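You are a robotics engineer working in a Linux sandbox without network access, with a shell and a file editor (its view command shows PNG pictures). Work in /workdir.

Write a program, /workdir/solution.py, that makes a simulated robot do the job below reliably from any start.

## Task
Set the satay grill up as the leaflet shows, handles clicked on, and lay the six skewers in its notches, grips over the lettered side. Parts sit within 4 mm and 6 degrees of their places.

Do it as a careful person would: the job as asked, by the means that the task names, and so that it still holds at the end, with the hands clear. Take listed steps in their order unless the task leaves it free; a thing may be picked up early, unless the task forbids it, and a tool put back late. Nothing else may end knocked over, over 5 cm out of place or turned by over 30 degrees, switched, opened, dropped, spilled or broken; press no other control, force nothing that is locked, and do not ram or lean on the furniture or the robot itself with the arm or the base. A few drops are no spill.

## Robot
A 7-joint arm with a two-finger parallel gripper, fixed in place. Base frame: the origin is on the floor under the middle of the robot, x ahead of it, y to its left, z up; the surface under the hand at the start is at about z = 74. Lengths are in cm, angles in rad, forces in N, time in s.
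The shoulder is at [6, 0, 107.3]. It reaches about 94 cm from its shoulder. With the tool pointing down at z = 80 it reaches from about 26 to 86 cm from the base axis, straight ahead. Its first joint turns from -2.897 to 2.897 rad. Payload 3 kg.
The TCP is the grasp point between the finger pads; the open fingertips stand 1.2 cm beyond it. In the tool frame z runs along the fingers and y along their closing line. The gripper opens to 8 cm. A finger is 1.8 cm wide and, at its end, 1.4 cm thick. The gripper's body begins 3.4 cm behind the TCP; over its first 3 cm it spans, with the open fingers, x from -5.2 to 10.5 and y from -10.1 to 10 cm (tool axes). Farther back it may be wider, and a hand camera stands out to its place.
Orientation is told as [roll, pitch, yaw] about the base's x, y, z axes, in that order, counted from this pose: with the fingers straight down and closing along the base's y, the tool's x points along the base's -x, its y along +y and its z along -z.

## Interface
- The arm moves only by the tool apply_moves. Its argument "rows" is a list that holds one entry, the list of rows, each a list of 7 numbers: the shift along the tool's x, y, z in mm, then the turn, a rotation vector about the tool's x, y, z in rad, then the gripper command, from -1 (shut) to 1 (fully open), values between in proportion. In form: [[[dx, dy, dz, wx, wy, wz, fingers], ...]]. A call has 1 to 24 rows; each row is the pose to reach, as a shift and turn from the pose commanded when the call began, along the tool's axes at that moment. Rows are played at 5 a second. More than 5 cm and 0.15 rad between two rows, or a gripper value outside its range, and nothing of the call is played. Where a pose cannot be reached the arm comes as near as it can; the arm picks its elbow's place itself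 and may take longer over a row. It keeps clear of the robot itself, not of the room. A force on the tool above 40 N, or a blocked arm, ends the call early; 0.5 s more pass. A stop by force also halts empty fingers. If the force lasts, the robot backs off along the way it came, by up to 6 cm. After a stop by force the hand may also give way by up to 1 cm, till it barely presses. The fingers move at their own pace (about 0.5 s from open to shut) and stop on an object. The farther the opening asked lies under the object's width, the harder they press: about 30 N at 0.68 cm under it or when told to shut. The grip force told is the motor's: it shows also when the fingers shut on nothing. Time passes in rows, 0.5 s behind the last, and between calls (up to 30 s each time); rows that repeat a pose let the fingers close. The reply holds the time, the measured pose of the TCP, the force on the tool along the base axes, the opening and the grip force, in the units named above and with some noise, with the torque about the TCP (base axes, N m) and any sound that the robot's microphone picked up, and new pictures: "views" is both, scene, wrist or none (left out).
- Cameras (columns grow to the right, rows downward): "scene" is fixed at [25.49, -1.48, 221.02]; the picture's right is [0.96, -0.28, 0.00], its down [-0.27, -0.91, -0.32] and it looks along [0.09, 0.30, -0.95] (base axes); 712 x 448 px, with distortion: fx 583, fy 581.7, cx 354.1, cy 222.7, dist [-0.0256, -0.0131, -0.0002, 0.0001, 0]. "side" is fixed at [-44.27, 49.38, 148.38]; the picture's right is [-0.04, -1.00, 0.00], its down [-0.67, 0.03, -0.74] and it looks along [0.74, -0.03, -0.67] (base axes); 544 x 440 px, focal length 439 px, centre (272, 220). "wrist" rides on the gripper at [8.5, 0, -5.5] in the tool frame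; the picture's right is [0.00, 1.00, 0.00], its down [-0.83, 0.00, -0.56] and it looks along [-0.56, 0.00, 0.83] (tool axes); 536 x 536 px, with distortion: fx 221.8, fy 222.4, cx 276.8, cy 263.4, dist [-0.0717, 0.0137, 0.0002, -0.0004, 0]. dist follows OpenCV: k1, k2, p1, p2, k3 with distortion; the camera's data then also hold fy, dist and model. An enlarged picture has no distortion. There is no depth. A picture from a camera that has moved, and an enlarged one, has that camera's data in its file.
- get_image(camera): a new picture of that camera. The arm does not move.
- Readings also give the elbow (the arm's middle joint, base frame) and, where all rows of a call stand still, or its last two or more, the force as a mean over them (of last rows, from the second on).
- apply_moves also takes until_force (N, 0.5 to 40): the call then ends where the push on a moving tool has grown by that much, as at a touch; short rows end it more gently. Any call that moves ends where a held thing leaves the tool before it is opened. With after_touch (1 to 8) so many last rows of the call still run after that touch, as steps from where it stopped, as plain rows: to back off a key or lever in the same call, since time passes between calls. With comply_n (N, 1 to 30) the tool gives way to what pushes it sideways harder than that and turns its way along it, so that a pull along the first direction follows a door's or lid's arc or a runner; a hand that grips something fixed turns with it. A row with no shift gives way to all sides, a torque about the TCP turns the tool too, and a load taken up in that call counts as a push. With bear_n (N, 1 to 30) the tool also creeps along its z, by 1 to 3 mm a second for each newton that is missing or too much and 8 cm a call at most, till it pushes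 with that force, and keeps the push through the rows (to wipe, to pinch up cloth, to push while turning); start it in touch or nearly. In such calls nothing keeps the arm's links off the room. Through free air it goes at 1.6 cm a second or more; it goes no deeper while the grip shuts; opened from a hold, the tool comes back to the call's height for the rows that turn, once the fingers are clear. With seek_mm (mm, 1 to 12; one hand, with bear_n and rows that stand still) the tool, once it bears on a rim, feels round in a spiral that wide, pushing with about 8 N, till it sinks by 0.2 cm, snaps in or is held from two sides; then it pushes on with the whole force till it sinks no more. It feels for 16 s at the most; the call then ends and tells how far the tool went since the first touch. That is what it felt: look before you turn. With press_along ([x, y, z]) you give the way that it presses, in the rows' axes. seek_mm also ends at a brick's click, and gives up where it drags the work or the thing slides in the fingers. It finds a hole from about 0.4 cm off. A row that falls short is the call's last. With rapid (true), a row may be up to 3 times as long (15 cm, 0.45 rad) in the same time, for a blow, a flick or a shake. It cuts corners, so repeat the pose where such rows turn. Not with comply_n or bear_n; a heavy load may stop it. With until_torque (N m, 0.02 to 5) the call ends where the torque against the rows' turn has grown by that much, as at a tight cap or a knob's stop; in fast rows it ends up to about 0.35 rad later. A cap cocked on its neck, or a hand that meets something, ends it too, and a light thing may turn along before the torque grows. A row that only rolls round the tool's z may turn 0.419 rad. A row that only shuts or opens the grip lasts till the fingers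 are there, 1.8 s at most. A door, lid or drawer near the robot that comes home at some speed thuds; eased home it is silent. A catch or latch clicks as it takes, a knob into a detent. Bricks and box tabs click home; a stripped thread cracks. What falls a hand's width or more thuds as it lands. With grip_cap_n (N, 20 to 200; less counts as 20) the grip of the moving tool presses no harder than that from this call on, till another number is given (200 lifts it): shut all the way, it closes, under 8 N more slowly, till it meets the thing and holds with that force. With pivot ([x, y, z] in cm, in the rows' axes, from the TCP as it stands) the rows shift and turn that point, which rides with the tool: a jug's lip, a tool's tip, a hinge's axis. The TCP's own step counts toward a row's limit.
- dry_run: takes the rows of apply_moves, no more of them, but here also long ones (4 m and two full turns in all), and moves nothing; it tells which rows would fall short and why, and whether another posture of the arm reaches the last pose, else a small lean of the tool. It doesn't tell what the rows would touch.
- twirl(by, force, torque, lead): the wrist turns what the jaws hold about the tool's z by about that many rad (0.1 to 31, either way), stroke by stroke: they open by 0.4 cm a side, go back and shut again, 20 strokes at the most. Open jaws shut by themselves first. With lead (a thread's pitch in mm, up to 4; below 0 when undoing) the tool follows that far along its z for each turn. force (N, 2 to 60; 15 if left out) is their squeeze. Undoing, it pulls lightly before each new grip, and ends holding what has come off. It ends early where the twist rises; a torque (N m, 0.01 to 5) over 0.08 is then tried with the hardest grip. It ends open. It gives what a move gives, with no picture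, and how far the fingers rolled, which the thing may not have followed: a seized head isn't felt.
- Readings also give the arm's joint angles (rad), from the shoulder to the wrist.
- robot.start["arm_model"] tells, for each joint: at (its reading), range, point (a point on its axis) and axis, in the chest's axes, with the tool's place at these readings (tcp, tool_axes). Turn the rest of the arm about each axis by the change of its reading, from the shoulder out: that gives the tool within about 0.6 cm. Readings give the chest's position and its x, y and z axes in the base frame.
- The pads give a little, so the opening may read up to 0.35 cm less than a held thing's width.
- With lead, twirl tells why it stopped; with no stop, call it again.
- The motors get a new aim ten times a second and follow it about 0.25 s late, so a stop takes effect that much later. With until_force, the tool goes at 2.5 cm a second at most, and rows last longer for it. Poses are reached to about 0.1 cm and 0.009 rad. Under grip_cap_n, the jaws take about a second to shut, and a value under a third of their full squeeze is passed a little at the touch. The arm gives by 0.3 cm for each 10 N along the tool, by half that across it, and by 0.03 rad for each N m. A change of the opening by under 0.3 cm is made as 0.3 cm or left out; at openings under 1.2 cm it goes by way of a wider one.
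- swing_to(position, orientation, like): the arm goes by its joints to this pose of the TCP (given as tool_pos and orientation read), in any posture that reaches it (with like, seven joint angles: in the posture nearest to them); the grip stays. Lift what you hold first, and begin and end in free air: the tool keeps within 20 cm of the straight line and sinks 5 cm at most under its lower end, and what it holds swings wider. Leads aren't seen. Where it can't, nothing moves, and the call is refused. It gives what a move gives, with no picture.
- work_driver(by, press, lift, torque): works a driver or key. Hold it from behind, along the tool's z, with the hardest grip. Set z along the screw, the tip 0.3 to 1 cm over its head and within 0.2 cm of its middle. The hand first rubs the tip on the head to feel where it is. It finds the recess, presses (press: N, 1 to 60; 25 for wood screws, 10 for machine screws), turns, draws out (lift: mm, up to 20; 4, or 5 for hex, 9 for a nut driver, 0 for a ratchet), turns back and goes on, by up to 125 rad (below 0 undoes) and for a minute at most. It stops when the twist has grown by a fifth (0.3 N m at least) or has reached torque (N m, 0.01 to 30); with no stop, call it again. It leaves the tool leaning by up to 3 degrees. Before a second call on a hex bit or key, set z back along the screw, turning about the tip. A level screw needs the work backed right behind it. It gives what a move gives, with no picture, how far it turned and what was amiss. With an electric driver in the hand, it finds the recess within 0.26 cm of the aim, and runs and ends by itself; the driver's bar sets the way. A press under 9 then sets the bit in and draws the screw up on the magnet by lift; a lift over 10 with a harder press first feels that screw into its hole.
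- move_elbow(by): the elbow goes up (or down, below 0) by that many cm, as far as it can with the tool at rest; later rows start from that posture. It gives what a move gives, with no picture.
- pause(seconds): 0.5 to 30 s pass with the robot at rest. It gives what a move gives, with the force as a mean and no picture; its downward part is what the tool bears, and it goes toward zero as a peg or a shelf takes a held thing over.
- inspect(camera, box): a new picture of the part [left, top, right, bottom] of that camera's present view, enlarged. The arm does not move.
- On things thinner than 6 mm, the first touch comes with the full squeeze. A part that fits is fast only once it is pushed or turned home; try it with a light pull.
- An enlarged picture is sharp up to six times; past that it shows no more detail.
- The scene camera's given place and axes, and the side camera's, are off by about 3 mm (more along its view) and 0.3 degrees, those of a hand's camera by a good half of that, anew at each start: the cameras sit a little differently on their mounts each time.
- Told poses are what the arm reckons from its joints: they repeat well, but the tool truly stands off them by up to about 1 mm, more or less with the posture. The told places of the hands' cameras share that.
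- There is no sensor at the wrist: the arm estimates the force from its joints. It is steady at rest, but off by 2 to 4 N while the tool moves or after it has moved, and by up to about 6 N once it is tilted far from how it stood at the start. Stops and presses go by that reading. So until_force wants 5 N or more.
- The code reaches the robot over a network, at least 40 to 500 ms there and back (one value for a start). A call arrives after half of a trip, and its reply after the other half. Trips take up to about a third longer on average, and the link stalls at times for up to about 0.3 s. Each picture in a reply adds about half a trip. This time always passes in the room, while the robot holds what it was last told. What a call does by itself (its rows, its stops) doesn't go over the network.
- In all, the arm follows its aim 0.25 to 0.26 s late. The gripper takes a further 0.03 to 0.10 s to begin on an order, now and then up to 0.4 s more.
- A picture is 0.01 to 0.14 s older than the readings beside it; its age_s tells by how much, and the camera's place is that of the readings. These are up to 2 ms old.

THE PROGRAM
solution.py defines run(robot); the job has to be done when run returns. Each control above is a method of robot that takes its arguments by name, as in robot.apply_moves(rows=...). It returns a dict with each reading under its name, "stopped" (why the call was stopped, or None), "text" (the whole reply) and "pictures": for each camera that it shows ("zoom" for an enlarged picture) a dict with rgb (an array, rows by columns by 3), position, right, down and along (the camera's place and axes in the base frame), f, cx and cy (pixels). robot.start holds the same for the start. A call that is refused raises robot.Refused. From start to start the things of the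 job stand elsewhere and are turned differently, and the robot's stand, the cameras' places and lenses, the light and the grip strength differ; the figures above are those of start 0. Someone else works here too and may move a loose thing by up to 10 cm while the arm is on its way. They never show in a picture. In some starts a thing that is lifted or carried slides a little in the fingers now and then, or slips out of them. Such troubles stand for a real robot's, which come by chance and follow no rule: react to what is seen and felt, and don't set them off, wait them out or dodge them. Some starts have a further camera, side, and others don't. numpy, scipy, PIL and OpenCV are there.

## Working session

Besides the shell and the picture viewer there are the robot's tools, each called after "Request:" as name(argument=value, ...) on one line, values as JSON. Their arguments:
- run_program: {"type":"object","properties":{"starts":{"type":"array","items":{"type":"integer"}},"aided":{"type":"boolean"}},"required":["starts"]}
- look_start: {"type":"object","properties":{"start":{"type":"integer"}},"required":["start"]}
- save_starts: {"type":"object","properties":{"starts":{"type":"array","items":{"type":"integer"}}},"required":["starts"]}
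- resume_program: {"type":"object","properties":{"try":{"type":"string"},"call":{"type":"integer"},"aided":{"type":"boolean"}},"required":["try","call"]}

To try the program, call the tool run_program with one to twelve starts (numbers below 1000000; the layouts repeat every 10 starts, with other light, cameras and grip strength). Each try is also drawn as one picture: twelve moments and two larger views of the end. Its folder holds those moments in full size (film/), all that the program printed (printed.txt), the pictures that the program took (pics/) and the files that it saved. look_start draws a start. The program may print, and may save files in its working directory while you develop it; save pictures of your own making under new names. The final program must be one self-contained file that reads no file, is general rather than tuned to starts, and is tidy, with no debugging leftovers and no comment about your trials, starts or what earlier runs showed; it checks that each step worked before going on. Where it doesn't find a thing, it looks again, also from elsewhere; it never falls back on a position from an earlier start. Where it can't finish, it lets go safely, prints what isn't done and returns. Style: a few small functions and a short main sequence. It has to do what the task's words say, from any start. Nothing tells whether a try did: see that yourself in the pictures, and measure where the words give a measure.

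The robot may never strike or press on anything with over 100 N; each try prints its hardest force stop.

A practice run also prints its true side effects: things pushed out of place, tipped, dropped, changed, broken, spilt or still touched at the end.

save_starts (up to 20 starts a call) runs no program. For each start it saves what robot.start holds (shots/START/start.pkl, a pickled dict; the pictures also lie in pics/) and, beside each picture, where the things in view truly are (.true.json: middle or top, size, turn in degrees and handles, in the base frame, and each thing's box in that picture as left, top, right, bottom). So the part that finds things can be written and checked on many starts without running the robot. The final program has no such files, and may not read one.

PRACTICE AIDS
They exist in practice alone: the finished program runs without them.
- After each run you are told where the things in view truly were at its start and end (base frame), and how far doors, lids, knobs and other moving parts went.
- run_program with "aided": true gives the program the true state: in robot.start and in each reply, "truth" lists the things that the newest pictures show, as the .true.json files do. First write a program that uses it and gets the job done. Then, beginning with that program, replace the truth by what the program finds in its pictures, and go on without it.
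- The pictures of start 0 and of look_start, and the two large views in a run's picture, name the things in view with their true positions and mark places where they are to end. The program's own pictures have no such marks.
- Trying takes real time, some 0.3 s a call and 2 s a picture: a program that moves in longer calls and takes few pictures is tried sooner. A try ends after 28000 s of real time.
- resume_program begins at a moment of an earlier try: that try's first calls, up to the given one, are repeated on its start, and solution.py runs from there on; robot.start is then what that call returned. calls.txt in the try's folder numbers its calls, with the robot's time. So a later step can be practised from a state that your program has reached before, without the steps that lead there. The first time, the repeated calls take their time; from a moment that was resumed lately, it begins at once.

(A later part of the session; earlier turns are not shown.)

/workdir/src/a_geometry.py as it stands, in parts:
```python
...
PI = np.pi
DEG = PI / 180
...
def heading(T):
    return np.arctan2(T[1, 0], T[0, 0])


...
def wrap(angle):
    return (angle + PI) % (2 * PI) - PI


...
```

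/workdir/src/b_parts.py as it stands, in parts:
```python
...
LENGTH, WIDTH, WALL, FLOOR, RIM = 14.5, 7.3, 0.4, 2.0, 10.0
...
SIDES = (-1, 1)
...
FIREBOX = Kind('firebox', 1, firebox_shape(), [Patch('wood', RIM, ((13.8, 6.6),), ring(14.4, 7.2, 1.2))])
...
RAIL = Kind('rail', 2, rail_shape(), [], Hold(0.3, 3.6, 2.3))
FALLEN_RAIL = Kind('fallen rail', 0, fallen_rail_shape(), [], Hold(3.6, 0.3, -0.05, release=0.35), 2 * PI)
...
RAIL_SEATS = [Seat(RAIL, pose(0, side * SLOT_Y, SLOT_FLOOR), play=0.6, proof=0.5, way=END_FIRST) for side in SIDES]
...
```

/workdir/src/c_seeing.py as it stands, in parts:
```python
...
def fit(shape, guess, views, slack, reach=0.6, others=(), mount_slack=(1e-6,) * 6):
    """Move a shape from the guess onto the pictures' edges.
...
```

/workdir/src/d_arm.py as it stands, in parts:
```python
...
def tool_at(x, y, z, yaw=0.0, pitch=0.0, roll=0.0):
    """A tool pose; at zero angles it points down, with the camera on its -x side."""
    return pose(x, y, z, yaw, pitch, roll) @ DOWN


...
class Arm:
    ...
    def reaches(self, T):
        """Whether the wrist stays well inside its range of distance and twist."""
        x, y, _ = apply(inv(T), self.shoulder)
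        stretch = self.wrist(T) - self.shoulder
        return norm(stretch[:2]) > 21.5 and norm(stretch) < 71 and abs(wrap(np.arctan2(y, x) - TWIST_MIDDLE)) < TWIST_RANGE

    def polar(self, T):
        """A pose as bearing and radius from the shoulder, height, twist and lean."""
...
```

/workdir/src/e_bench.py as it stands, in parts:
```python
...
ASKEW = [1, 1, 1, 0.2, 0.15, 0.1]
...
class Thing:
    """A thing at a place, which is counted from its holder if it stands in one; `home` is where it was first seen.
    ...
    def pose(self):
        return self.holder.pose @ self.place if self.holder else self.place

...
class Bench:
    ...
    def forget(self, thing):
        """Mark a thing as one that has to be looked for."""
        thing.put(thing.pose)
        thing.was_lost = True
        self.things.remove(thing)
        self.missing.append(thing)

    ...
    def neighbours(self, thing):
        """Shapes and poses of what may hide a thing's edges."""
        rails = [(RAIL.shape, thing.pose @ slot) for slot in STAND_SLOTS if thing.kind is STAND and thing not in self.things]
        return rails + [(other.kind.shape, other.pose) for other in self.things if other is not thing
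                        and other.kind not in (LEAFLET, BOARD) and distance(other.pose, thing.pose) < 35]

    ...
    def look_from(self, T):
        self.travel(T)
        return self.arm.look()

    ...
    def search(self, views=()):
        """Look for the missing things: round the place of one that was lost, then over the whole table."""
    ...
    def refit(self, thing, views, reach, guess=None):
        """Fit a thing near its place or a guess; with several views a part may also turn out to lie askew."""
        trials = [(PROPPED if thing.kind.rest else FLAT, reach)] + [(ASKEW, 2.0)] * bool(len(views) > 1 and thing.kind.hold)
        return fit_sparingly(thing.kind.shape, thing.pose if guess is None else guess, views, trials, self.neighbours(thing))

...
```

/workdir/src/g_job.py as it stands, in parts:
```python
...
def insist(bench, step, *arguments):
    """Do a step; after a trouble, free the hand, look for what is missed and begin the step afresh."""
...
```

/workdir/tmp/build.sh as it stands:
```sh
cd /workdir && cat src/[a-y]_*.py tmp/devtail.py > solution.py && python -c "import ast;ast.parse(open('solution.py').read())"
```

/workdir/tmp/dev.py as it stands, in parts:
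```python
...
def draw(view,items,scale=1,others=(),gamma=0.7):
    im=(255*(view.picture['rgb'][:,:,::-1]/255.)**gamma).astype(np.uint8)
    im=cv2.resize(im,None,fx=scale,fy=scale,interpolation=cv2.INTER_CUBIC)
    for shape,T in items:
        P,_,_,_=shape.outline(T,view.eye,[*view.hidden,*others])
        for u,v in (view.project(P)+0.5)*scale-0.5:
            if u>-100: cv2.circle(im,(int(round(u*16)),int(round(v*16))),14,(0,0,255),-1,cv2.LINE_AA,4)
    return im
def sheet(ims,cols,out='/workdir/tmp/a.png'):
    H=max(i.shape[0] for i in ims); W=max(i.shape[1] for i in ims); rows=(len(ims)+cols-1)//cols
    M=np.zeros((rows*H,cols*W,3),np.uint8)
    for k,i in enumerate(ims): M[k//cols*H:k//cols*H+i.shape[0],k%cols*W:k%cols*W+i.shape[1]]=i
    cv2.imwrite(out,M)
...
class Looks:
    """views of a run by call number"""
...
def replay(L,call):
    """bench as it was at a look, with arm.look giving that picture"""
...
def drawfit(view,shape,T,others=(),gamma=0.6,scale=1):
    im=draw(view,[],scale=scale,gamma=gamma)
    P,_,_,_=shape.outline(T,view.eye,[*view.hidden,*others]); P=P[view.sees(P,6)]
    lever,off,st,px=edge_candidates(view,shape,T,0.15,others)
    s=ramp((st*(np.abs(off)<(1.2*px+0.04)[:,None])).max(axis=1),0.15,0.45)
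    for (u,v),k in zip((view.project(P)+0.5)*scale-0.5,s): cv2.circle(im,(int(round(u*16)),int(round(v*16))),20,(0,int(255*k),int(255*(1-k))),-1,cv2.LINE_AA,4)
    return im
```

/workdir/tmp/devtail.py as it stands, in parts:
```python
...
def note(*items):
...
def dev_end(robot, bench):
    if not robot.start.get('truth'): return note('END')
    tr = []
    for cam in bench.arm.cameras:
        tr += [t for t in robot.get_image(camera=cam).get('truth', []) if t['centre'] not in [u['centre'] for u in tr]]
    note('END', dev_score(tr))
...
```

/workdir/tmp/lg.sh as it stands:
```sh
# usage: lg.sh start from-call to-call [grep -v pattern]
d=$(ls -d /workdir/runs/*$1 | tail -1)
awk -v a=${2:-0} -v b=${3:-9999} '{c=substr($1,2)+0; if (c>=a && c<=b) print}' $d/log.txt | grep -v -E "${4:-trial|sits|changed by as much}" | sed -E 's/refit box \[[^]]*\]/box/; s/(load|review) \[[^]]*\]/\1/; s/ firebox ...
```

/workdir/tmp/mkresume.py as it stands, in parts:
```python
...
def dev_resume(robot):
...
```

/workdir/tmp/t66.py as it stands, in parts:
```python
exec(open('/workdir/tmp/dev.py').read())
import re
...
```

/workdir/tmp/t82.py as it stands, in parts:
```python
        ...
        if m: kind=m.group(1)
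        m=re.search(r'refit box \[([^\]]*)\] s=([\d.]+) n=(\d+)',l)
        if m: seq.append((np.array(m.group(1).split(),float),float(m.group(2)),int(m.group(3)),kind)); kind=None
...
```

View /workdir/tmp/a.png

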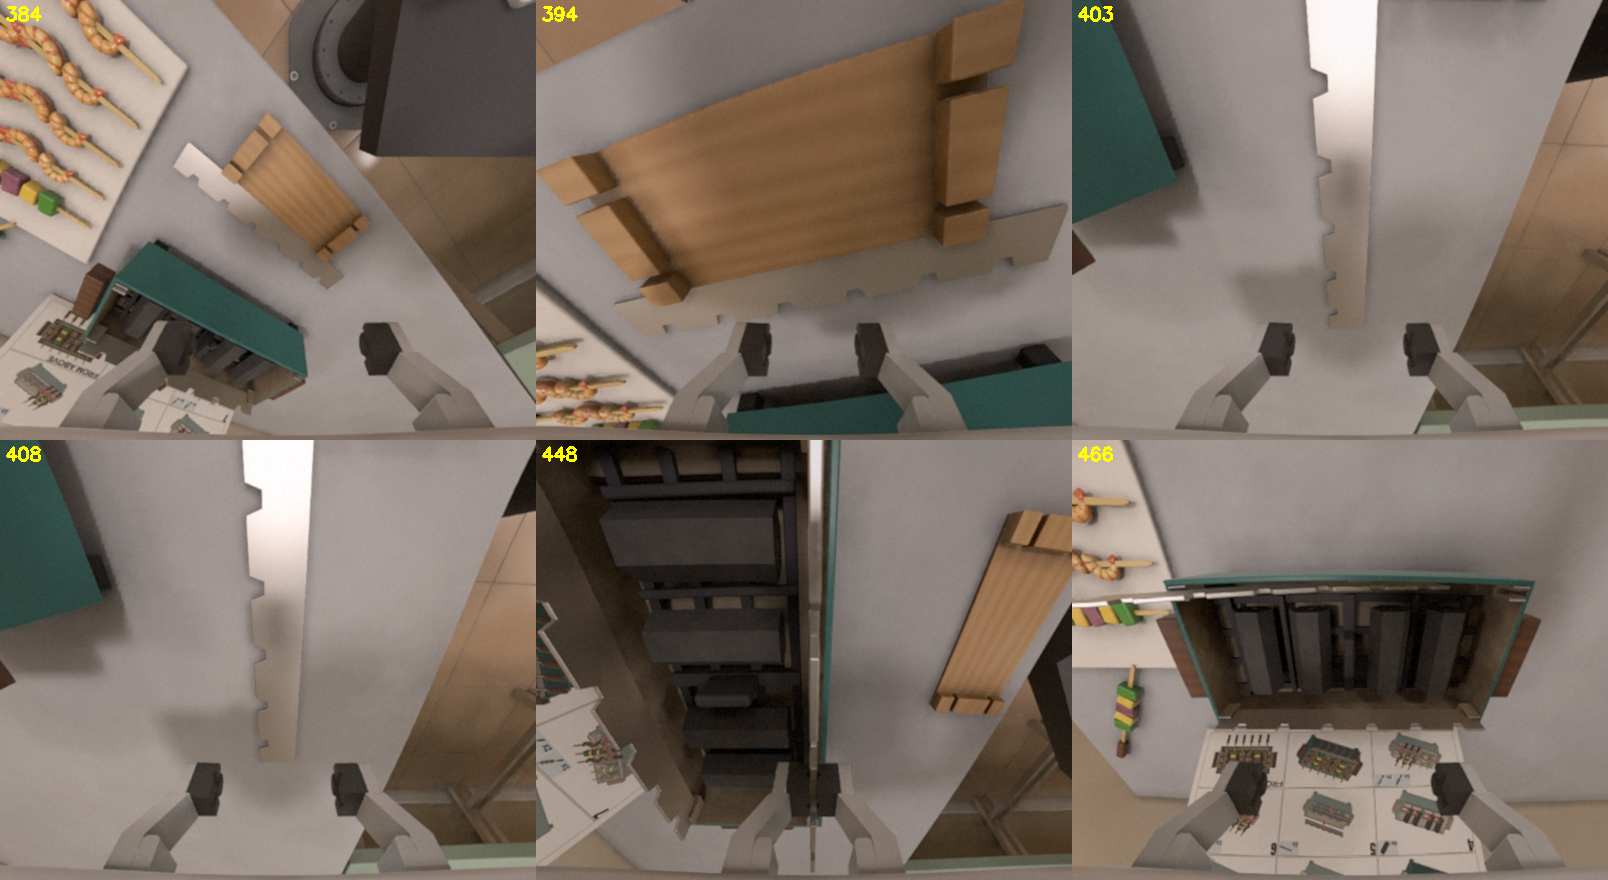

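```bash
cd /workdir; cat tmp/dev.py | head -90; sed -n 40,90p src/c_seeing.py; sed -n 158,200p src/c_seeing.py
```

```text
import sys,json,pickle,glob,time
for _f in sorted(glob.glob('/workdir/src/[a-y]_*.py')): exec(compile(open(_f).read(),_f,'exec'))
np.set_printoptions(precision=2,suppress=True,linewidth=170)
def toolpose(pos,ori):
    T=np.eye(4); T[:3,:3]=Rotation.from_euler('xyz',ori).as_matrix()@np.diag([-1.,1,-1]); T[:3,3]=pos; return T
def oldview(run,name,cam,opening=8.0):
    d=pickle.load(open(f'/workdir/runs/{run}/{name}.pkl','rb'))
    return View(d['pic'],cam,[(hand_shape(opening),toolpose(d['tool_pos'],d['orientation']))])
def six(T):
    r=Rotation.from_matrix(T[:3,:3]).as_euler('xyz',degrees=True); return np.r_[T[:3,3],r[::-1]]
def draw(view,items,scale=1,others=(),gamma=0.7):
    im=(255*(view.picture['rgb'][:,:,::-1]/255.)**gamma).astype(np.uint8)
    im=cv2.resize(im,None,fx=scale,fy=scale,interpolation=cv2.INTER_CUBIC)
    for shape,T in items:
        P,_,_,_=shape.outline(T,view.eye,[*view.hidden,*others])
        for u,v in (view.project(P)+0.5)*scale-0.5:
            if u>-100: cv2.circle(im,(int(round(u*16)),int(round(v*16))),14,(0,0,255),-1,cv2.LINE_AA,4)
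    return im
def sheet(ims,cols,out='/workdir/tmp/a.png'):
    H=max(i.shape[0] for i in ims); W=max(i.shape[1] for i in ims); rows=(len(ims)+cols-1)//cols
    M=np.zeros((rows*H,cols*W,3),np.uint8)
    for k,i in enumerate(ims): M[k//cols*H:k//cols*H+i.shape[0],k%cols*W:k%cols*W+i.shape[1]]=i
    cv2.imwrite(out,M)
def residuals(shape,T,V,reach=0.3,sym=(1,1,0),least=12,others=()):
    R={}
    for v in V:
        lever,off,st,px=edge_candidates(v,shape,T,reach,others)
        if not len(px): continue
        P,al,out,m=shape.outline(T,v.eye,[*v.hidden,*others]); s=v.sees(P,6); P=apply(inv(T),P[s]); out=out[s]@T[:3,:3]; al=al[s]@T[:3,:3]
        b=(st*np.exp(-0.5*(off/(0.8*reach))**2)).argmax(1); r=off[np.arange(len(b)),b]; ok=st[np.arange(len(b)),b]>0.3
        core=shape.samples[np.argmin(norm(P[:,None]-shape.samples[None,:,:3],axis=2),axis=1),:3]
        for p,o,a,x in zip(core[ok],out[ok],al[ok],r[ok]):
            k=np.abs(a).argmax(); sg=np.where(np.array(sym)>0,np.sign(p),1)
            if abs(a[k])<0.99: continue
            key=('xyz'[k],)+tuple(np.round(np.delete(p*sg,k),2).tolist())
            R.setdefault(key,[]).append(np.r_[np.delete(o*sg,k),x])
    for k,v in sorted(R.items()):
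        v=np.array(v)
        if len(v)>least: print('   ',k,len(v),'move',np.linalg.solve(v[:,:2].T@v[:,:2]+0.3*np.eye(2),v[:,:2].T@v[:,2]),'n',v[:,:2].mean(0),'r',v[:,2].mean().round(3))
def vortho(view,T,u,v,w,ur,vr,s=40,gamma=0.6):
    us=np.arange(ur[0],ur[1],1/s); vs=np.arange(vr[1],vr[0],-1/s); X=np.zeros((len(vs),len(us),3))+w
    X[...,u]=us[None]; X[...,v]=vs[:,None]
    im=cv2.remap(view.picture['rgb'][:,:,::-1].copy(),view.project(apply(T,X)).astype(np.float32),None,cv2.INTER_CUBIC)
    im=(255*(im/255.)**gamma).astype(np.uint8)
    for a in range(int(np.ceil(ur[0])),int(ur[1])+1):
        if s<20 and a%5: continue
        for b in range(int(np.ceil(vr[0])),int(vr[1])+1):
          if s>=20 or b%5==0: cv2.drawMarker(im,(int(round((a-ur[0])*s)),int(round((vr[1]-b)*s))),(0,0,255),cv2.MARKER_CROSS,5)
        cv2.putText(im,str(a),(int((a-ur[0])*s)-6,12),0,0.4,(0,255,255),1)
    for b in range(int(np.ceil(vr[0])),int(vr[1])+1): cv2.putText(im,str(b),(0,int((vr[1]-b)*s)+4),0,0.4,(0,255,255),1)
    return im
def shot(s,c):
    d=pickle.load(open(f'/workdir/shots/{s}/start.pkl','rb'))
    return View(d['pictures'][c],Camera(),[(hand_shape(8.0),toolpose(d['tool_pos'],d['orientation']))])
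def truth(s):
    T={}
    for c in ('scene','wrist','side'):
        for t in json.load(open(f'/workdir/shots/{s}/pics/000_{c}.true.json'))['things']: T[(t['name'],tuple(t['centre']))]=t
    return list(T.values())
def true_poses(tr):
    out=[]
    for t in tr:
        n=t['name']; x,y,z=t['centre']; a=t['yaw']*DEG
        if 'firebox' in n: out.append((FIREBOX,pose(x,y,74,a)))
        elif 'grate' in n: out.append((GRATE,pose(x,y,z-2.25,a+PI/2)))
        elif 'log' in n: out.append((LOG,pose(x,y,z-1.7,a+PI/2)))
        elif 'handle' in n: out.append((HANDLE,pose(x,y,z-1.2,a+PI/2)))
        elif 'rail' in n: out.append((RAIL,pose(x,y,z-1.8,a)))
        elif 'skewer' in n: out.append((SHRIMP if 'shrimp' in n else VEGETABLE,pose(x,y,z,a+PI/2)@pose(2.4)))
    r=[T for k,T in out if k is RAIL]
    if len(r)==2: out.append((STAND,pose(*(r[0][:2,3]+r[1][:2,3])/2,74,heading(r[0]))))
    return out
exec(open('/workdir/tmp/devtail.py').read()); DEV['offline']=True
import os
def rundir(name): return sorted(glob.glob(f'/workdir/runs/{name}' if '_' in str(name) else f'/workdir/runs/*_start{name}'))[-1]
def load_pic(f):
    d=json.load(open(f[:-4]+'.json')); d['rgb']=cv2.imread(f)[:,:,::-1].copy(); return d
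class Looks:
    """views of a run by call number"""
    def __init__(s,name):
        s.dir=rundir(name); s.rows=[json.loads(l) for l in open(s.dir+'/looks.txt')]
        s.files=sorted((f for f in glob.glob(s.dir+'/pics/*.png') if not os.path.basename(f).startswith('000')),key=lambda f:int(os.path.basename(f).split('_')[0]))
        if not glob.glob(s.dir+'/pics/000*'): s.files=[f for f in s.files if os.path.basename(f).split('_')[0]!=os.path.basename(s.files[0]).split('_')[0]]
        s.truths=dict(json.loads(l) for l in open(s.dir+'/truths.txt')) if os.path.exists(s.dir+'/truths.txt') else {}
        s.cams={'wrist':Camera(),'scene':Camera()}; s.calls=[r[0] for r in s.rows]
        for r in s.rows: s.cams[r[1]].mount=np.array(r[5])
        for c in s.calls[:12]: s[c]
        if os.path.exists(s.dir+'/truth.json'): DEV['truth']=json.load(open(s.dir+'/truth.json'))
    def __getitem__(s,call):
        i=s.calls.index(call); r=s.rows[i]
class View:
    """A picture with its geometry; `hidden` lists (shape, pose) of what rides in front of the lens."""

    def __init__(self, picture, camera, hidden=()):
        self.picture, self.camera, self.hidden = picture, camera, list(hidden)
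        axes = np.column_stack([picture['right'], picture['down'], picture['along']])
        self.told = step_pose(np.r_[picture['position'], Rotation.from_matrix(axes).as_rotvec()])
        rgb = picture['rgb'].astype(np.float32) + 4
        red, green, blue = cv2.split(np.log(cv2.GaussianBlur(rgb, (0, 0), 0.8)))
        self.image = cv2.merge([np.log(cv2.GaussianBlur(rgb.mean(axis=2), (0, 0), 0.6)), red - green, green - blue])
        camera.greys.append(np.percentile(self.image[::4, ::4, 1:], 20, axis=(0, 1)))

    @property
    def frame(self):
        return self.told @ self.camera.mount

    @property
    def eye(self):
        return self.frame[:3, 3]

    def project(self, points):
        """Pixel positions; far outside the picture for points that the lens does not take in."""
        local = apply(inv(self.frame), points)
        depth = np.maximum(local[..., 2], 1e-3)
        x, y = np.clip(local[..., 0] / depth, -2, 2), np.clip(local[..., 1] / depth, -2, 2)
        k1, k2, p1, p2, k3 = self.picture.get('dist', np.zeros(5))
        r2 = x * x + y * y
        gain = 1 + r2 * (k1 + r2 * (k2 + r2 * k3))
        u = self.picture['f'] * (x * gain + 2 * p1 * x * y + p2 * (r2 + 2 * x * x)) + self.picture['cx']
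        v = self.picture.get('fy', self.picture['f']) * (y * gain + p1 * (r2 + 2 * y * y) + 2 * p2 * x * y) + self.picture['cy']
        return np.where(((r2 < 3.5) & (depth > 1))[..., None], np.stack([u, v], -1) - 0.5, -1000.0)

    def sees(self, points, margin=3):
        pixel = self.project(points)
        return ((pixel > margin) & (pixel < np.array(self.image.shape[1::-1]) - 1 - margin)).all(axis=-1)

    def clear_to(self, point, others):
        """Whether nothing that is known stands between the lens and a point."""
        return all(shape.entries(T, self.eye, [point]).min() > 1 for shape, T in [*self.hidden, *others])

    def colours(self, points):
        """The colours at a two-dimensional array of points."""
        pixel = self.project(points).astype(np.float32)
        return cv2.remap(self.image, pixel, None, cv2.INTER_LINEAR, borderMode=cv2.BORDER_REPLICATE) - self.camera.cast


# ---------------------------------------------------------------- spotting things

CELL = 0.4


def edge_candidates(view, shape, T, reach, others):
    """For each outline point: how a step of the part or camera moves it, and the edges found across it."""
    point, along, out, material = shape.outline(T, view.eye, [*view.hidden, *others])
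    seen = view.sees(point, 6)
    point, along, out, material = point[seen], along[seen], out[seen], material[seen]
    if len(point) == 0:
        return np.zeros((0, 12)), np.zeros((0, 41)), np.zeros((0, 41)), np.zeros(0)
    pixel = 0.02 / norm(view.project(point + 0.02 * out) - view.project(point), axis=1)
    stride = np.maximum(0.7 * pixel, reach / 20)[:, None]
    offset = stride * np.arange(-23, 24)
    line = point[:, None] + offset[..., None] * out[:, None]
    taps = np.array([view.colours(line + k * along[:, None]) for k in (-0.24, -0.12, 0, 0.12, 0.24)])
    colour = taps.mean(axis=0)
    change, noise = (norm((c[:, 2:] - c[:, :-2]) * [1, 1.2, 1], axis=2) for c in (colour, (taps[:2] - taps[3:]).sum(axis=0) / 4))
    before, middle, after = change[:, 1:-3], change[:, 2:-2], change[:, 3:-1]
    peak = (middle >= before) & (middle > after)
    offset = offset[:, 3:-3] + peak * stride * 0.5 * (after - before) / np.maximum(2 * middle - before - after, 1e-6)
    faint = np.clip(NOISE * np.median(noise, axis=1, keepdims=True), FAINT, 0.25)
    strength = peak * middle ** 2 / (middle ** 2 + faint ** 2)
    for name in set(material):
        own = colour[material == name]
        strength[material == name] *= np.maximum(*(edge_likeness(name, own[:, k:k - 6], own[:, 6:]) for k in (0, 1)))
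    levers = []
    for frame, sign in ((T, 1), (view.frame, -1)):
        normal = sign * out @ frame[:3, :3]
        levers += [normal, np.cross(apply(inv(frame), point), normal)]
    return np.hstack(levers), offset, strength, pixel


def edge_likeness(material, inside, outside):
    """How well the colours on the two sides of an edge suit the material, 0 to 1."""
    brighter = ramp(outside[..., 0] - inside[..., 0], 0.05, 0.35)
    if material in ('steel', 'sheet', 'paper', 'white'):
        return 1
    if material == 'black':
        return brighter * (0.4 + 0.6 * likeness('plain', inside))
    if material == 'charcoal':
        return (0.7 + 0.3 * brighter) * (0.3 + 0.7 * likeness('plain', inside))
    if material == 'crease':
        return 0.3 + 0.7 * likeness('plain', inside) * likeness('plain', outside)
    return likeness(material, inside) * (1 - 0.7 * likeness(material, outside))
```

```bash
cd /workdir; sed -n 90,130p tmp/dev.py; sed -n 104,172p src/a_geometry.py; cat > tmp/t83.py <<'E'
exec(open('/workdir/tmp/dev.py').read())
L=Looks('087_start219'); ims=[]
for c in (83,85):
    b,v=replay(L,c); rails=[t for t in b.things if t.kind is RAIL]
    print(c,[(round(f.support,2),f.points) for f in (b.refit(t,[v],0.8) for t in rails)])
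    ims.append(draw(v,[(RAIL.shape,t.pose) for t in rails],1.4,[(FIREBOX.shape,b.box.pose)]))
sheet(ims,2)
E
python tmp/t83.py
```

```text
        i=s.calls.index(call); r=s.rows[i]
        v=View(load_pic(s.files[i]),s.cams[r[1]],[(hand_shape(round(r[2],1)),np.array(r[3]))]); v.name=r[1]; v.tool=np.array(r[3]); v.opening=r[2]; return v
class FakeRobot:
    start=pickle.load(open('/workdir/shots/0/start.pkl','rb'))
def fake_bench(B):
    b=Bench(FakeRobot); b.missing=[]; b.box=Thing(FIREBOX,B); b.things=[b.box]; b.centre=B[:3,3].copy(); return b
def logged(name,key):
    import re
    for l in open(rundir(name)+'/log.txt'):
        if key in l:
            x,y,z,a,p,r=map(float,re.search(r'\[([^\]]*)\]',l.split(key)[1]).group(1).split()); yield int(l[1:].split()[0]),pose(x,y,z,a*DEG,p*DEG,r*DEG)
KINDS={k.name:k for k in (FIREBOX,LEAFLET,BOARD,STAND,GRATE,HANDLE,LOG,RAIL,FALLEN_RAIL,SHRIMP,VEGETABLE)}
def replay(L,call):
    """bench as it was at a look, with arm.look giving that picture"""
    r=L.rows[L.calls.index(call)]; st=r[6]; b=Bench(FakeRobot); v=L[call]
    b.things=[Thing(KINDS[n],np.array(P)) for n,P,h in st['things']]
    for t,(n,P,h) in zip(b.things,st['things']): t.holder=None if h is None else b.things[h]
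    b.box=b.things[0]; b.centre=np.array(st['centre']); b.arm.cameras=L.cams
    if st['held'] is not None: b.held=b.things[st['held']]; b.grip=np.array(st['grip'])
    T=v.tool; b.arm.reply=dict(tool_pos=T[:3,3],orientation=Rotation.from_matrix((T@DOWN)[:3,:3]).as_euler('xyz'),opening=v.opening)
    b.arm.look=lambda name='wrist': v
    b.table=[c[:2] for t in b.things for c in apply(t.pose,t.kind.shape.solids[0].corners)]
    DEV['truth']=L.truths.get(call,DEV['truth']); DEV['calls']=call
    return b,v
def drawfit(view,shape,T,others=(),gamma=0.6,scale=1):
    im=draw(view,[],scale=scale,gamma=gamma)
    P,_,_,_=shape.outline(T,view.eye,[*view.hidden,*others]); P=P[view.sees(P,6)]
    lever,off,st,px=edge_candidates(view,shape,T,0.15,others)
    s=ramp((st*(np.abs(off)<(1.2*px+0.04)[:,None])).max(axis=1),0.15,0.45)
    for (u,v),k in zip((view.project(P)+0.5)*scale-0.5,s): cv2.circle(im,(int(round(u*16)),int(round(v*16))),20,(0,int(255*k),int(255*(1-k))),-1,cv2.LINE_AA,4)
    return im
def prism(outline, axis, extent, material, radius=0.0, traced=True):
    corners = [np.insert(np.array(point, float), axis, end) for point in outline for end in span(extent)]
    return Solid(np.array(corners), material, radius, traced)


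class Shape:
    """Convex solids, with the points along their edges that are looked for in pictures."""

    def __init__(self, solids, spacing=0.4):
        self.solids = solids
        self.materials = np.array([solid.material for solid in solids])
        self.corners = np.vstack([solid.corners for solid in solids])
        planes, samples, skin = [], [], []
        for index, solid in enumerate(solids):
            hull = ConvexHull(solid.corners)
            for a, b in {pair for face in hull.simplices for pair in itertools.combinations(sorted(face), 2)}:
                skin.append(np.linspace(*hull.points[[a, b]], int(norm(hull.points[a] - hull.points[b]) / 0.9) + 2))
            planes.append(np.unique(hull.equations.round(6), axis=0) - [0, 0, 0, solid.radius])
            if solid.traced:
                samples += [[*row, solid.radius, index] for row in self.edge_samples(hull, spacing)]
        most = max(map(len, planes))
        self.planes = np.array([np.resize(faces, (most, 4)) for faces in planes])
        self.samples = np.array(samples).reshape(-1, 14)
        self.skin = np.unique(np.vstack(skin).round(1), axis=0)

    @staticmethod
    def edge_samples(hull, spacing):
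        """Rows of a point, its edge's direction and the normals of the two faces there."""
        for a, neighbours in enumerate(hull.neighbors):
            for b in neighbours:
                normal_a, normal_b = hull.equations[[a, b], :3]
                if a > b or normal_a @ normal_b > 0.9999:
                    continue
                start, end = hull.points[np.intersect1d(hull.simplices[a], hull.simplices[b])]
                length = norm(end - start)
                count = int(np.ceil(length / spacing)) if length > 0.15 else 0
                for share in (np.arange(count) + 0.5) / max(count, 1):
                    yield [*(start + share * (end - start)), *unit(end - start), *normal_a, *normal_b]

    def entries(self, T, eye, points):
        """Where the rays from the eye enter each solid: 1 is at the point, infinity a miss."""
        back = inv(T)
        eye = apply(back, eye)
        rate = np.einsum('nc,skc->nsk', apply(back, points) - eye, self.planes[..., :3]) + 1e-12
        crossing = -(self.planes[..., :3] @ eye + self.planes[..., 3]) / rate
        enter = np.where(rate < 0, crossing, 0).max(axis=2)
        leave = np.where(rate > 0, crossing, np.inf).min(axis=2)
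        return np.where((0 < enter) & (enter < leave), enter, np.inf)

    def outline(self, T, eye, others=()):
        """Visible silhouette points (on charcoal also creases), with their directions, normals and materials."""
        point = apply(T, self.samples[:, :3])
        along, normal_a, normal_b = (self.samples[:, i:i + 3] @ T[:3, :3].T for i in (3, 6, 9))
        ray = point - eye
        facing_a, facing_b = (-(normal * unit(ray)).sum(1) for normal in (normal_a, normal_b))
        owner = self.samples[:, 13].astype(int)
        crease = (np.minimum(facing_a, facing_b) > 0.15) & (self.materials[owner] == 'charcoal')
        keep = ((facing_a > 0) != (facing_b > 0)) | crease
        keep &= np.abs((unit(ray) * along).sum(1)) < 0.97
        keep &= (np.maximum(facing_a, facing_b) > 0.35) | (self.materials[owner] != 'teal')
        out = unit(np.cross(along, ray))
        out *= np.sign((out * (normal_a + normal_b)).sum(1))[:, None]
        point, along, out = (point + self.samples[:, 12:13] * out)[keep], along[keep], out[keep]
        owner, material = owner[keep], np.where(crease, 'crease', self.materials[owner])[keep]
        entry = self.entries(T, eye, point + 0.12 * out)
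        entry[np.arange(len(owner)), owner] = np.inf
        nearest, backdrop = entry.min(axis=1), self.materials[entry.argmin(axis=1)]
        keep = (nearest > 0.99) & (np.isinf(nearest) | (backdrop != material) | (material == 'steel'))
        for shape, place in others:
[83 0s] trial [44.07 49.94 82.25 137.16 -0.02 0.] s=0.80 n=271
[83 0s] trial [34.69 40.21 82.25 136.47 0. 0.] s=0.89 n=191
83 [(0.8, 271), (0.89, 191)]
[85 0s] trial [43.97 50.29 82.27 136.77 0.08 -0.05] s=0.84 n=304
[85 0s] trial [34.76 40.72 82.27 135.98 -0.01 0.03] s=0.77 n=373
85 [(0.84, 304), (0.77, 373)]
```

View /workdir/tmp/a.png

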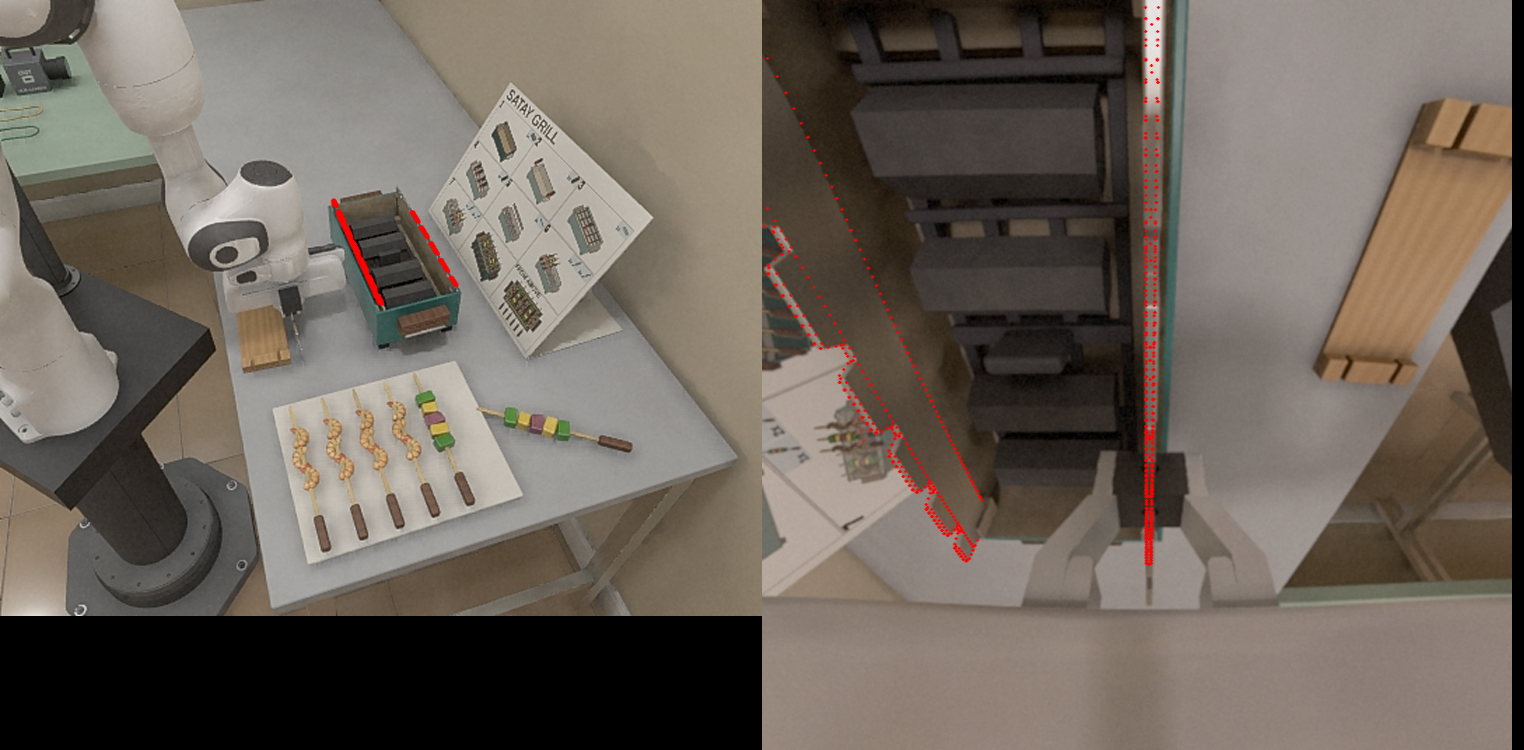

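```bash
cd /workdir; cat > tmp/t83.py <<'E'
exec(open('/workdir/tmp/dev.py').read())
L=Looks('087_start219'); ims=[]
L.files=[f for f in sorted(glob.glob(L.dir+'/pics/*.png')) if 'side' not in f]; print(len(L.files),len(L.calls))
for c in (83,85):
    b,v=replay(L,c); rails=[t for t in b.things if t.kind is RAIL]
    fs=[b.refit(t,[v],0.8) for t in rails]
    im=drawfit(v,RAIL.shape,fs[1].pose,b.neighbours(rails[1]),scale=1.4); ims.append(im[:640])
sheet(ims,2)
E
python tmp/t83.py
```

```text
18 16
[83 0s] trial [43.9 50.21 82.25 136.89 0.01 -0.07] s=0.67 n=398
[83 0s] trial [35.08 41.03 82.25 138.15 0. -0.02] s=0.78 n=401
[85 0s] trial [43.95 50.22 82.27 136.64 0.01 0.] s=0.76 n=394
[85 0s] trial [35.42 40.56 82.27 136.56 0.01 -0.02] s=0.66 n=360
```

View /workdir/tmp/a.png

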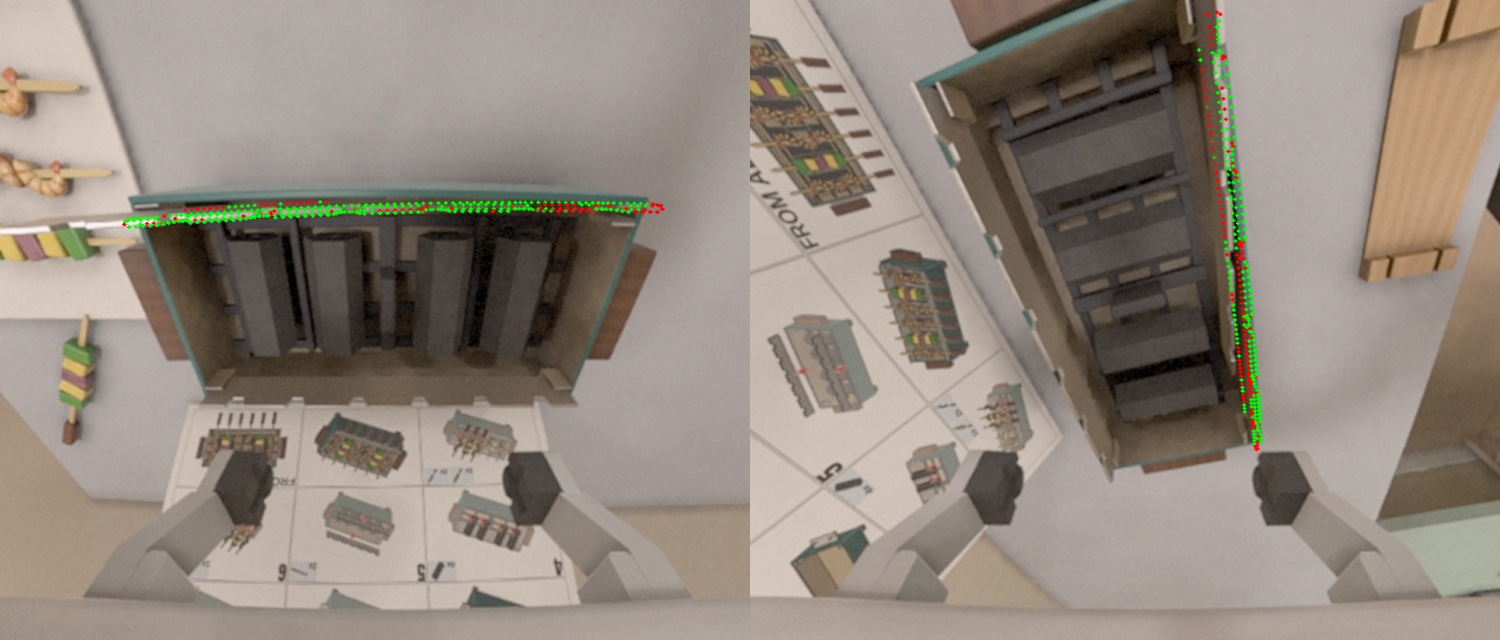

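```bash
cd /workdir; sed -i "s/if not os.path.basename(f).startswith('000')),key/if not os.path.basename(f).startswith('000') and 'side' not in f),key/" tmp/dev.py
cat > tmp/x22.py <<'E'
def run(robot):
    bench = dev_resume(robot); arm, box = bench.arm, bench.box
    rails = [t for t in bench.things if t.kind is RAIL]
    yaw = min((heading(box.pose) + side * PI / 2 for side in SIDES), key=lambda yaw: abs(wrap(yaw - arm.polar(box.pose)[0])))
    for twist, back in ((0, 0), (0, 8), (0, 14), (2.4, 0), (PI, 0)):
        T = tool_at(*box.pose[:3, 3] + [0, 0, RIM + 13], yaw + twist) @ pose(back)
        if arm.reaches(T):
            v = bench.look_from(T)
            note('VIEW', twist, back, [(round(f.support, 2), f.points) for f in (bench.refit(t, [v], 0.8) for t in rails)])
    bench.forget(rails[1])
    try:
        insist(bench, fill, RAIL_SEATS)
    except Trouble as t: note('STOPPED', t)
    dev_end(robot, bench)
E
python tmp/mkresume.py 087_start219 85 tmp/x22.py; head -3 runs/087_start219/calls.txt; tail -3 runs/087_start219/calls.txt; wc -l runs/087_start219/calls.txt
```

```text
1 0.1 s get_image
2 0.9 s get_image
3 3.6 s apply_moves
422 691.6 s get_image
423 692.6 s get_image
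424 692.9 s get_image
424 runs/087_start219/calls.txt
```

Request:
resume_program(try="087_start219", call=422, aided=true)

```text
start 219: the program ran to its end; ended at 795 s after 53 calls; force stops 0; side effects: none; picture: runs/088_start219/film.png
truly, at the start (base frame, cm): grill firebox middle [39.6, 45.7, 79.1], turned 137.0 degrees; fire grate middle [15.9, 58.4, 76.2], turned 41.0 degrees; charcoal log middle [-11.6, 60.9, 75.7], turned 38.0 degrees; charcoal log middle [-1.9, 75.0, 75.7], turned 41.0 degrees; charcoal log middle [35.2, 78.9, 75.7], turned 78.0 degrees; charcoal log middle [17.1, 80.9, 75.7], turned -49.0 degrees; notched rail middle [23.8, 24.9, 76.3], turned -44.0 degrees; notched rail middle [26.9, 28.0, 76.3], turned -44.0 degrees; shrimp skewer middle [46.9, 5.8, 75.5], turned 45.0 degrees; vegetable skewer middle [61.2, 20.3, 75.6], turned 45.0 degrees; shrimp skewer middle [50.5, 9.4, 75.5], turned 45.0 degrees; shrimp skewer middle [54.0, 13.0, 75.5], turned 45.0 degrees; vegetable skewer middle [75.8, 29.5, 74.9], turned 101.0 degrees; shrimp skewer middle [57.6, 16.7, 75.5], turned 45.0 degrees; grill handle middle [6.2, 63.3, 75.2], turned 143.0 degrees; grill handle middle [21.5, 41.7, 75.2], turned -137.0 degrees
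truly, at the end (base frame, cm): grill firebox middle [39.6, 45.7, 79.1], turned 137.0 degrees; fire grate middle [39.7, 45.7, 80.4], turned 137.0 degrees; charcoal log middle [46.3, 39.2, 80.5], turned 136.0 degrees; charcoal log middle [32.7, 52.1, 80.5], turned 137.0 degrees; charcoal log middle [36.7, 48.4, 80.5], turned 137.0 degrees; charcoal log middle [42.4, 43.0, 80.5], turned 136.0 degrees; notched rail middle [43.9, 50.3, 84.0], turned -43.0 degrees; notched rail middle [28.8, 47.2, 83.8], turned -44.0 degrees; shrimp skewer middle [46.9, 5.8, 75.5], turned 45.0 degrees; vegetable skewer middle [61.2, 20.3, 75.6], turned 45.0 degrees; shrimp skewer middle [50.5, 9.4, 75.5], turned 45.0 degrees; shrimp skewer middle [54.0, 13.0, 75.5], turned 45.0 degrees; vegetable skewer middle [75.8, 29.5, 74.9], turned 101.0 degrees; shrimp skewer middle [57.6, 16.7, 75.5], turned 45.0 degrees; grill handle middle [51.4, 34.5, 81.7], turned -42.0 degrees; grill handle middle [27.7, 56.9, 81.7], turned -44.0 degrees
```

```bash
cd /workdir; W=170 sh tmp/lg.sh 088_start219 0 400 'trial|sits|refit box|changed by' | head -50
```

```text
[2] VIEW 0 0 [(0.56, 398), (0.76, 382)]
[4] VIEW 0 8 [(0.74, 293), (0.58, 332)]
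[6] VIEW 0 14 [(0.78, 354), (0.58, 366)]
[8] VIEW 2.400 0 [(0.99, 442), (0.46, 399)]
[10] VIEW 3.142 0 [(0.9, 378), (0.48, 406)]
[17] finds rail []
[17] RUMMAGED [45.23 31.66 84.01 135.82 17.01 -0.54] s=0.71 n=862 err=[9.2 0. 2.9 -0.2] tilt=18 rail
[17] RUMMAGED [35.34 42.71 83.99 140.43 7.67 4.53] s=0.51 n=559 fallen rail
[17] resting [44.92 32.15 74.07 140.5 -0.01 -0.01] s=0.21 n=325 err=[8.6 0.2 -7. 4.5] tilt=18 rail
[17] PLAN rail [45.23 31.66 84.01 135.82 17.01 -0.54] grip [0. 0. 3.5 0. 0. 0.] 1.900 None
[19] locate [44.82 31.22 84.01 134.99 17.01 -0.76] s=0.62 n=414 err=[9.2 -0.6 2.9 -1.] tilt=18 rail
[21] locate [44.72 31.15 84. 136.34 17.02 -0.37] s=0.61 n=342 err=[9.2 -0.7 2.9 0.3] tilt=18 rail
[24] reply at [44.23 32.18 87.54 -44.09 -17.19 -178.28] off [-0. -0.45 -0.17 0.02 -0. 0.] F [7.8, 6.6, -1.5]
[24] pinch rail 0.021 0.290 38.100
[25] reply at [44.04 31.92 95.02 -43.81 -17.59 -179.6] off [-0.03 0.33 0.24 -0.02 0.01 -0.] F [0.0, 0.4, -2.7]
[28] load s=0.86 n=236 err=[9. 0. 0.4 -0.6] tilt=2 rail moved [0.01 0.01 0. -0.15 0.01 0.]
[30] load s=0.84 n=235 err=[9. -0.1 0.3 -0.6] tilt=2 rail moved [-0.01 0. 0. -0.07 0.01 0.01]
[43] load s=0.83 n=232 err=[9.2 0. -1. 0.3] tilt=6 rail moved [0.01 0.03 0. 0.07 -0.01 -0.01]
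[43] lowered 0.180
[48] review s=0.56 n=398 err=[0. -0.4 0.1 -0.3] rail off [0.02 0.35 0. 0.23 -0.01 0.]
[48] review s=0.72 n=400 err=[9.2 -0.3 0.3 -2.1] tilt=22 rail off [-0.38 0.38 0. -2.5 -0.01 0.]
[50] review s=0.59 n=791 err=[0. -0.4 0.1 -0.6] rail off [0.08 0.39 0. 0.07 0.02 -0.02]
[50] review s=0.63 n=739 err=[9.2 -0.2 0.3 0.4] tilt=22 rail off [-0.28 0.3 0.01 0.06 0.04 0.]
[50] END worst 43.77 rail0 [8.9 -0.1 -0.2] a-1 t22; vege-7 [-24. 3.8 -9.5] a-92 t0; shri-11 [-19.3 8.8 -9.5] a-92 t0; shri-2 [-28.3 8.8 -9.5] a-92 t0; vege7 [-37.5 3.8 -9
```

```bash
cd /workdir; cat > tmp/t84.py <<'E'
exec(open('/workdir/tmp/dev.py').read())
import re
note=lambda *a: None
for d in sorted(glob.glob('/workdir/runs/08[0-9]_start*')+glob.glob('/workdir/runs/06[2-9]_start*')):
    if not os.path.exists(d+'/log.txt'): continue
    lines=[l for l in open(d+'/log.txt') if 'RUMMAGED' in l and 'rail' in l]
    if not lines: continue
    try: L=Looks(os.path.basename(d))
    except Exception as e: continue
    if len(L.files)!=len(L.calls): L.files=[f for f in sorted(glob.glob(L.dir+'/pics/*.png'),key=lambda f:int(os.path.basename(f).split('_')[0])) if 'wrist' in f and '000_' not in f]; L.rows=[r for r in L.rows if r[1]=='wrist']; L.calls=[r[0] for r in L.rows]
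    if len(L.files)<len(L.calls): continue
    seen=0
    for l in lines:
        c=int(l[1:].split()[0]); x,y,z,a,p,r=map(float,re.search(r'RUMMAGED \[([^\]]*)\]',l).group(1).split()); s=float(re.search(r's=([\d.]+)',l).group(1))
        if s<0.65 or seen>=2: continue
        seen+=1
        kind=FALLEN_RAIL if 'fallen' in l else RAIL; T=pose(x,y,z,a*DEG,p*DEG,r*DEG)
        i=L.calls.index(c); b,v=replay(L,c); V=[L[k] for k in L.calls[max(i-2,0):i+1] if k>=c-7]
        others=b.neighbours(Thing(kind,T))
        fs=[fit(kind.shape,T@pose(k*4.5),V,ASKEW,1.0,others) for k in (-2,-1,0,1,2)]
        print(os.path.basename(d),c,kind.name,len(V),s,[(round(f.support,2)) for f in fs],[f.points for f in fs],re.search(r'err=\[[^\]]*\]',l).group(0) if 'err' in l else '',flush=True)
E
timeout 550 python tmp/t84.py
```

```text
068_start319 29 fallen rail 3 0.88 [0.6, 0.71, 0.88, 0.67, 0.53] [790, 802, 803, 804, 802] 
080_start210 246 rail 3 0.88 [0.57, 0.69, 0.88, 0.71, 0.58] [1079, 1100, 1095, 1092, 1130] err=[0. 0.1 0. 0.1]
080_start210 246 fallen rail 3 0.65 [0.5, 0.57, 0.64, 0.55, 0.48] [751, 794, 794, 790, 787] 
080_start211 280 fallen rail 3 1.0 [0.6, 0.72, 1.0, 0.72, 0.57] [654, 628, 609, 628, 690] 
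080_start211 301 rail 3 0.81 [0.52, 0.65, 0.81, 0.63, 0.5] [1127, 1094, 1099, 1104, 1092] err=[0. 0. 0. 0.3]
080_start212 373 rail 3 0.86 [0.6, 0.71, 0.85, 0.67, 0.51] [1066, 1102, 1096, 1097, 1134] err=[-0.1 0. 0.3 0.4]
080_start212 373 fallen rail 3 0.65 [0.33, 0.48, 0.65, 0.49, 0.42] [467, 362, 315, 389, 458] 
080_start214 221 rail 3 0.91 [0.74, 0.8, 0.91, 0.72, 0.59] [1192, 1198, 1133, 1133, 1130] err=[0. -0.1 0. 0.]
080_start214 221 fallen rail 3 0.65 [0.49, 0.56, 0.57, 0.5, 0.43] [790, 798, 790, 792, 757] 
080_start215 247 rail 3 0.86 [0.57, 0.69, 0.87, 0.69, 0.55] [1222, 1229, 1229, 1229, 1236] err=[0. -1.1 0.3 0.]
080_start215 247 fallen rail 3 0.76 [0.5, 0.61, 0.74, 0.62, 0.49] [692, 689, 639, 655, 693] 
080_start216 261 rail 3 0.88 [0.64, 0.72, 0.89, 0.71, 0.56] [1176, 1146, 1197, 1150, 1189] err=[0. 0.2 0.2 0.3]
080_start216 261 fallen rail 3 0.68 [0.54, 0.59, 0.65, 0.6, 0.5] [748, 793, 798, 795, 784] 
080_start217 246 rail 3 0.85 [0.55, 0.68, 0.84, 0.66, 0.56] [1128, 1095, 1097, 1103, 1058] err=[0. 0. 0.1 0.3]
080_start217 246 fallen rail 3 0.66 [0.51, 0.59, 0.67, 0.58, 0.48] [794, 791, 789, 791, 759] 
080_start218 246 rail 3 0.86 [0.59, 0.68, 0.86, 0.69, 0.54] [1076, 1103, 1094, 1096, 1131] err=[0. 0.1 0. 0.4]
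080_start218 314 fallen rail 3 0.98 [0.62, 0.76, 0.98, 0.77, 0.64] [805, 806, 807, 802, 789] 
080_start219 272 rail 3 0.87 [0.61, 0.72, 0.87, 0.7, 0.57] [1115, 1138, 1134, 1140, 1147] err=[0. 0. 0.1 0.2]
080_start219 344 rail 3 0.67 [0.36, 0.4, 0.26, 0.05, 0.03] [539, 218, 156, 356, 450] err=[-3.7 10.9 9.4 1.5]
087_start219 8 fallen rail 3 0.98 [0.56, 0.72, 0.98, 0.72, 0.6] [689, 659, 662, 665, 657] 
088_start219 17 rail 3 0.71 [0.55, 0.59, 0.67, 0.72, 0.83] [701, 868, 971, 987, 915] err=[9.2 0. 2.9 -0.2]
```

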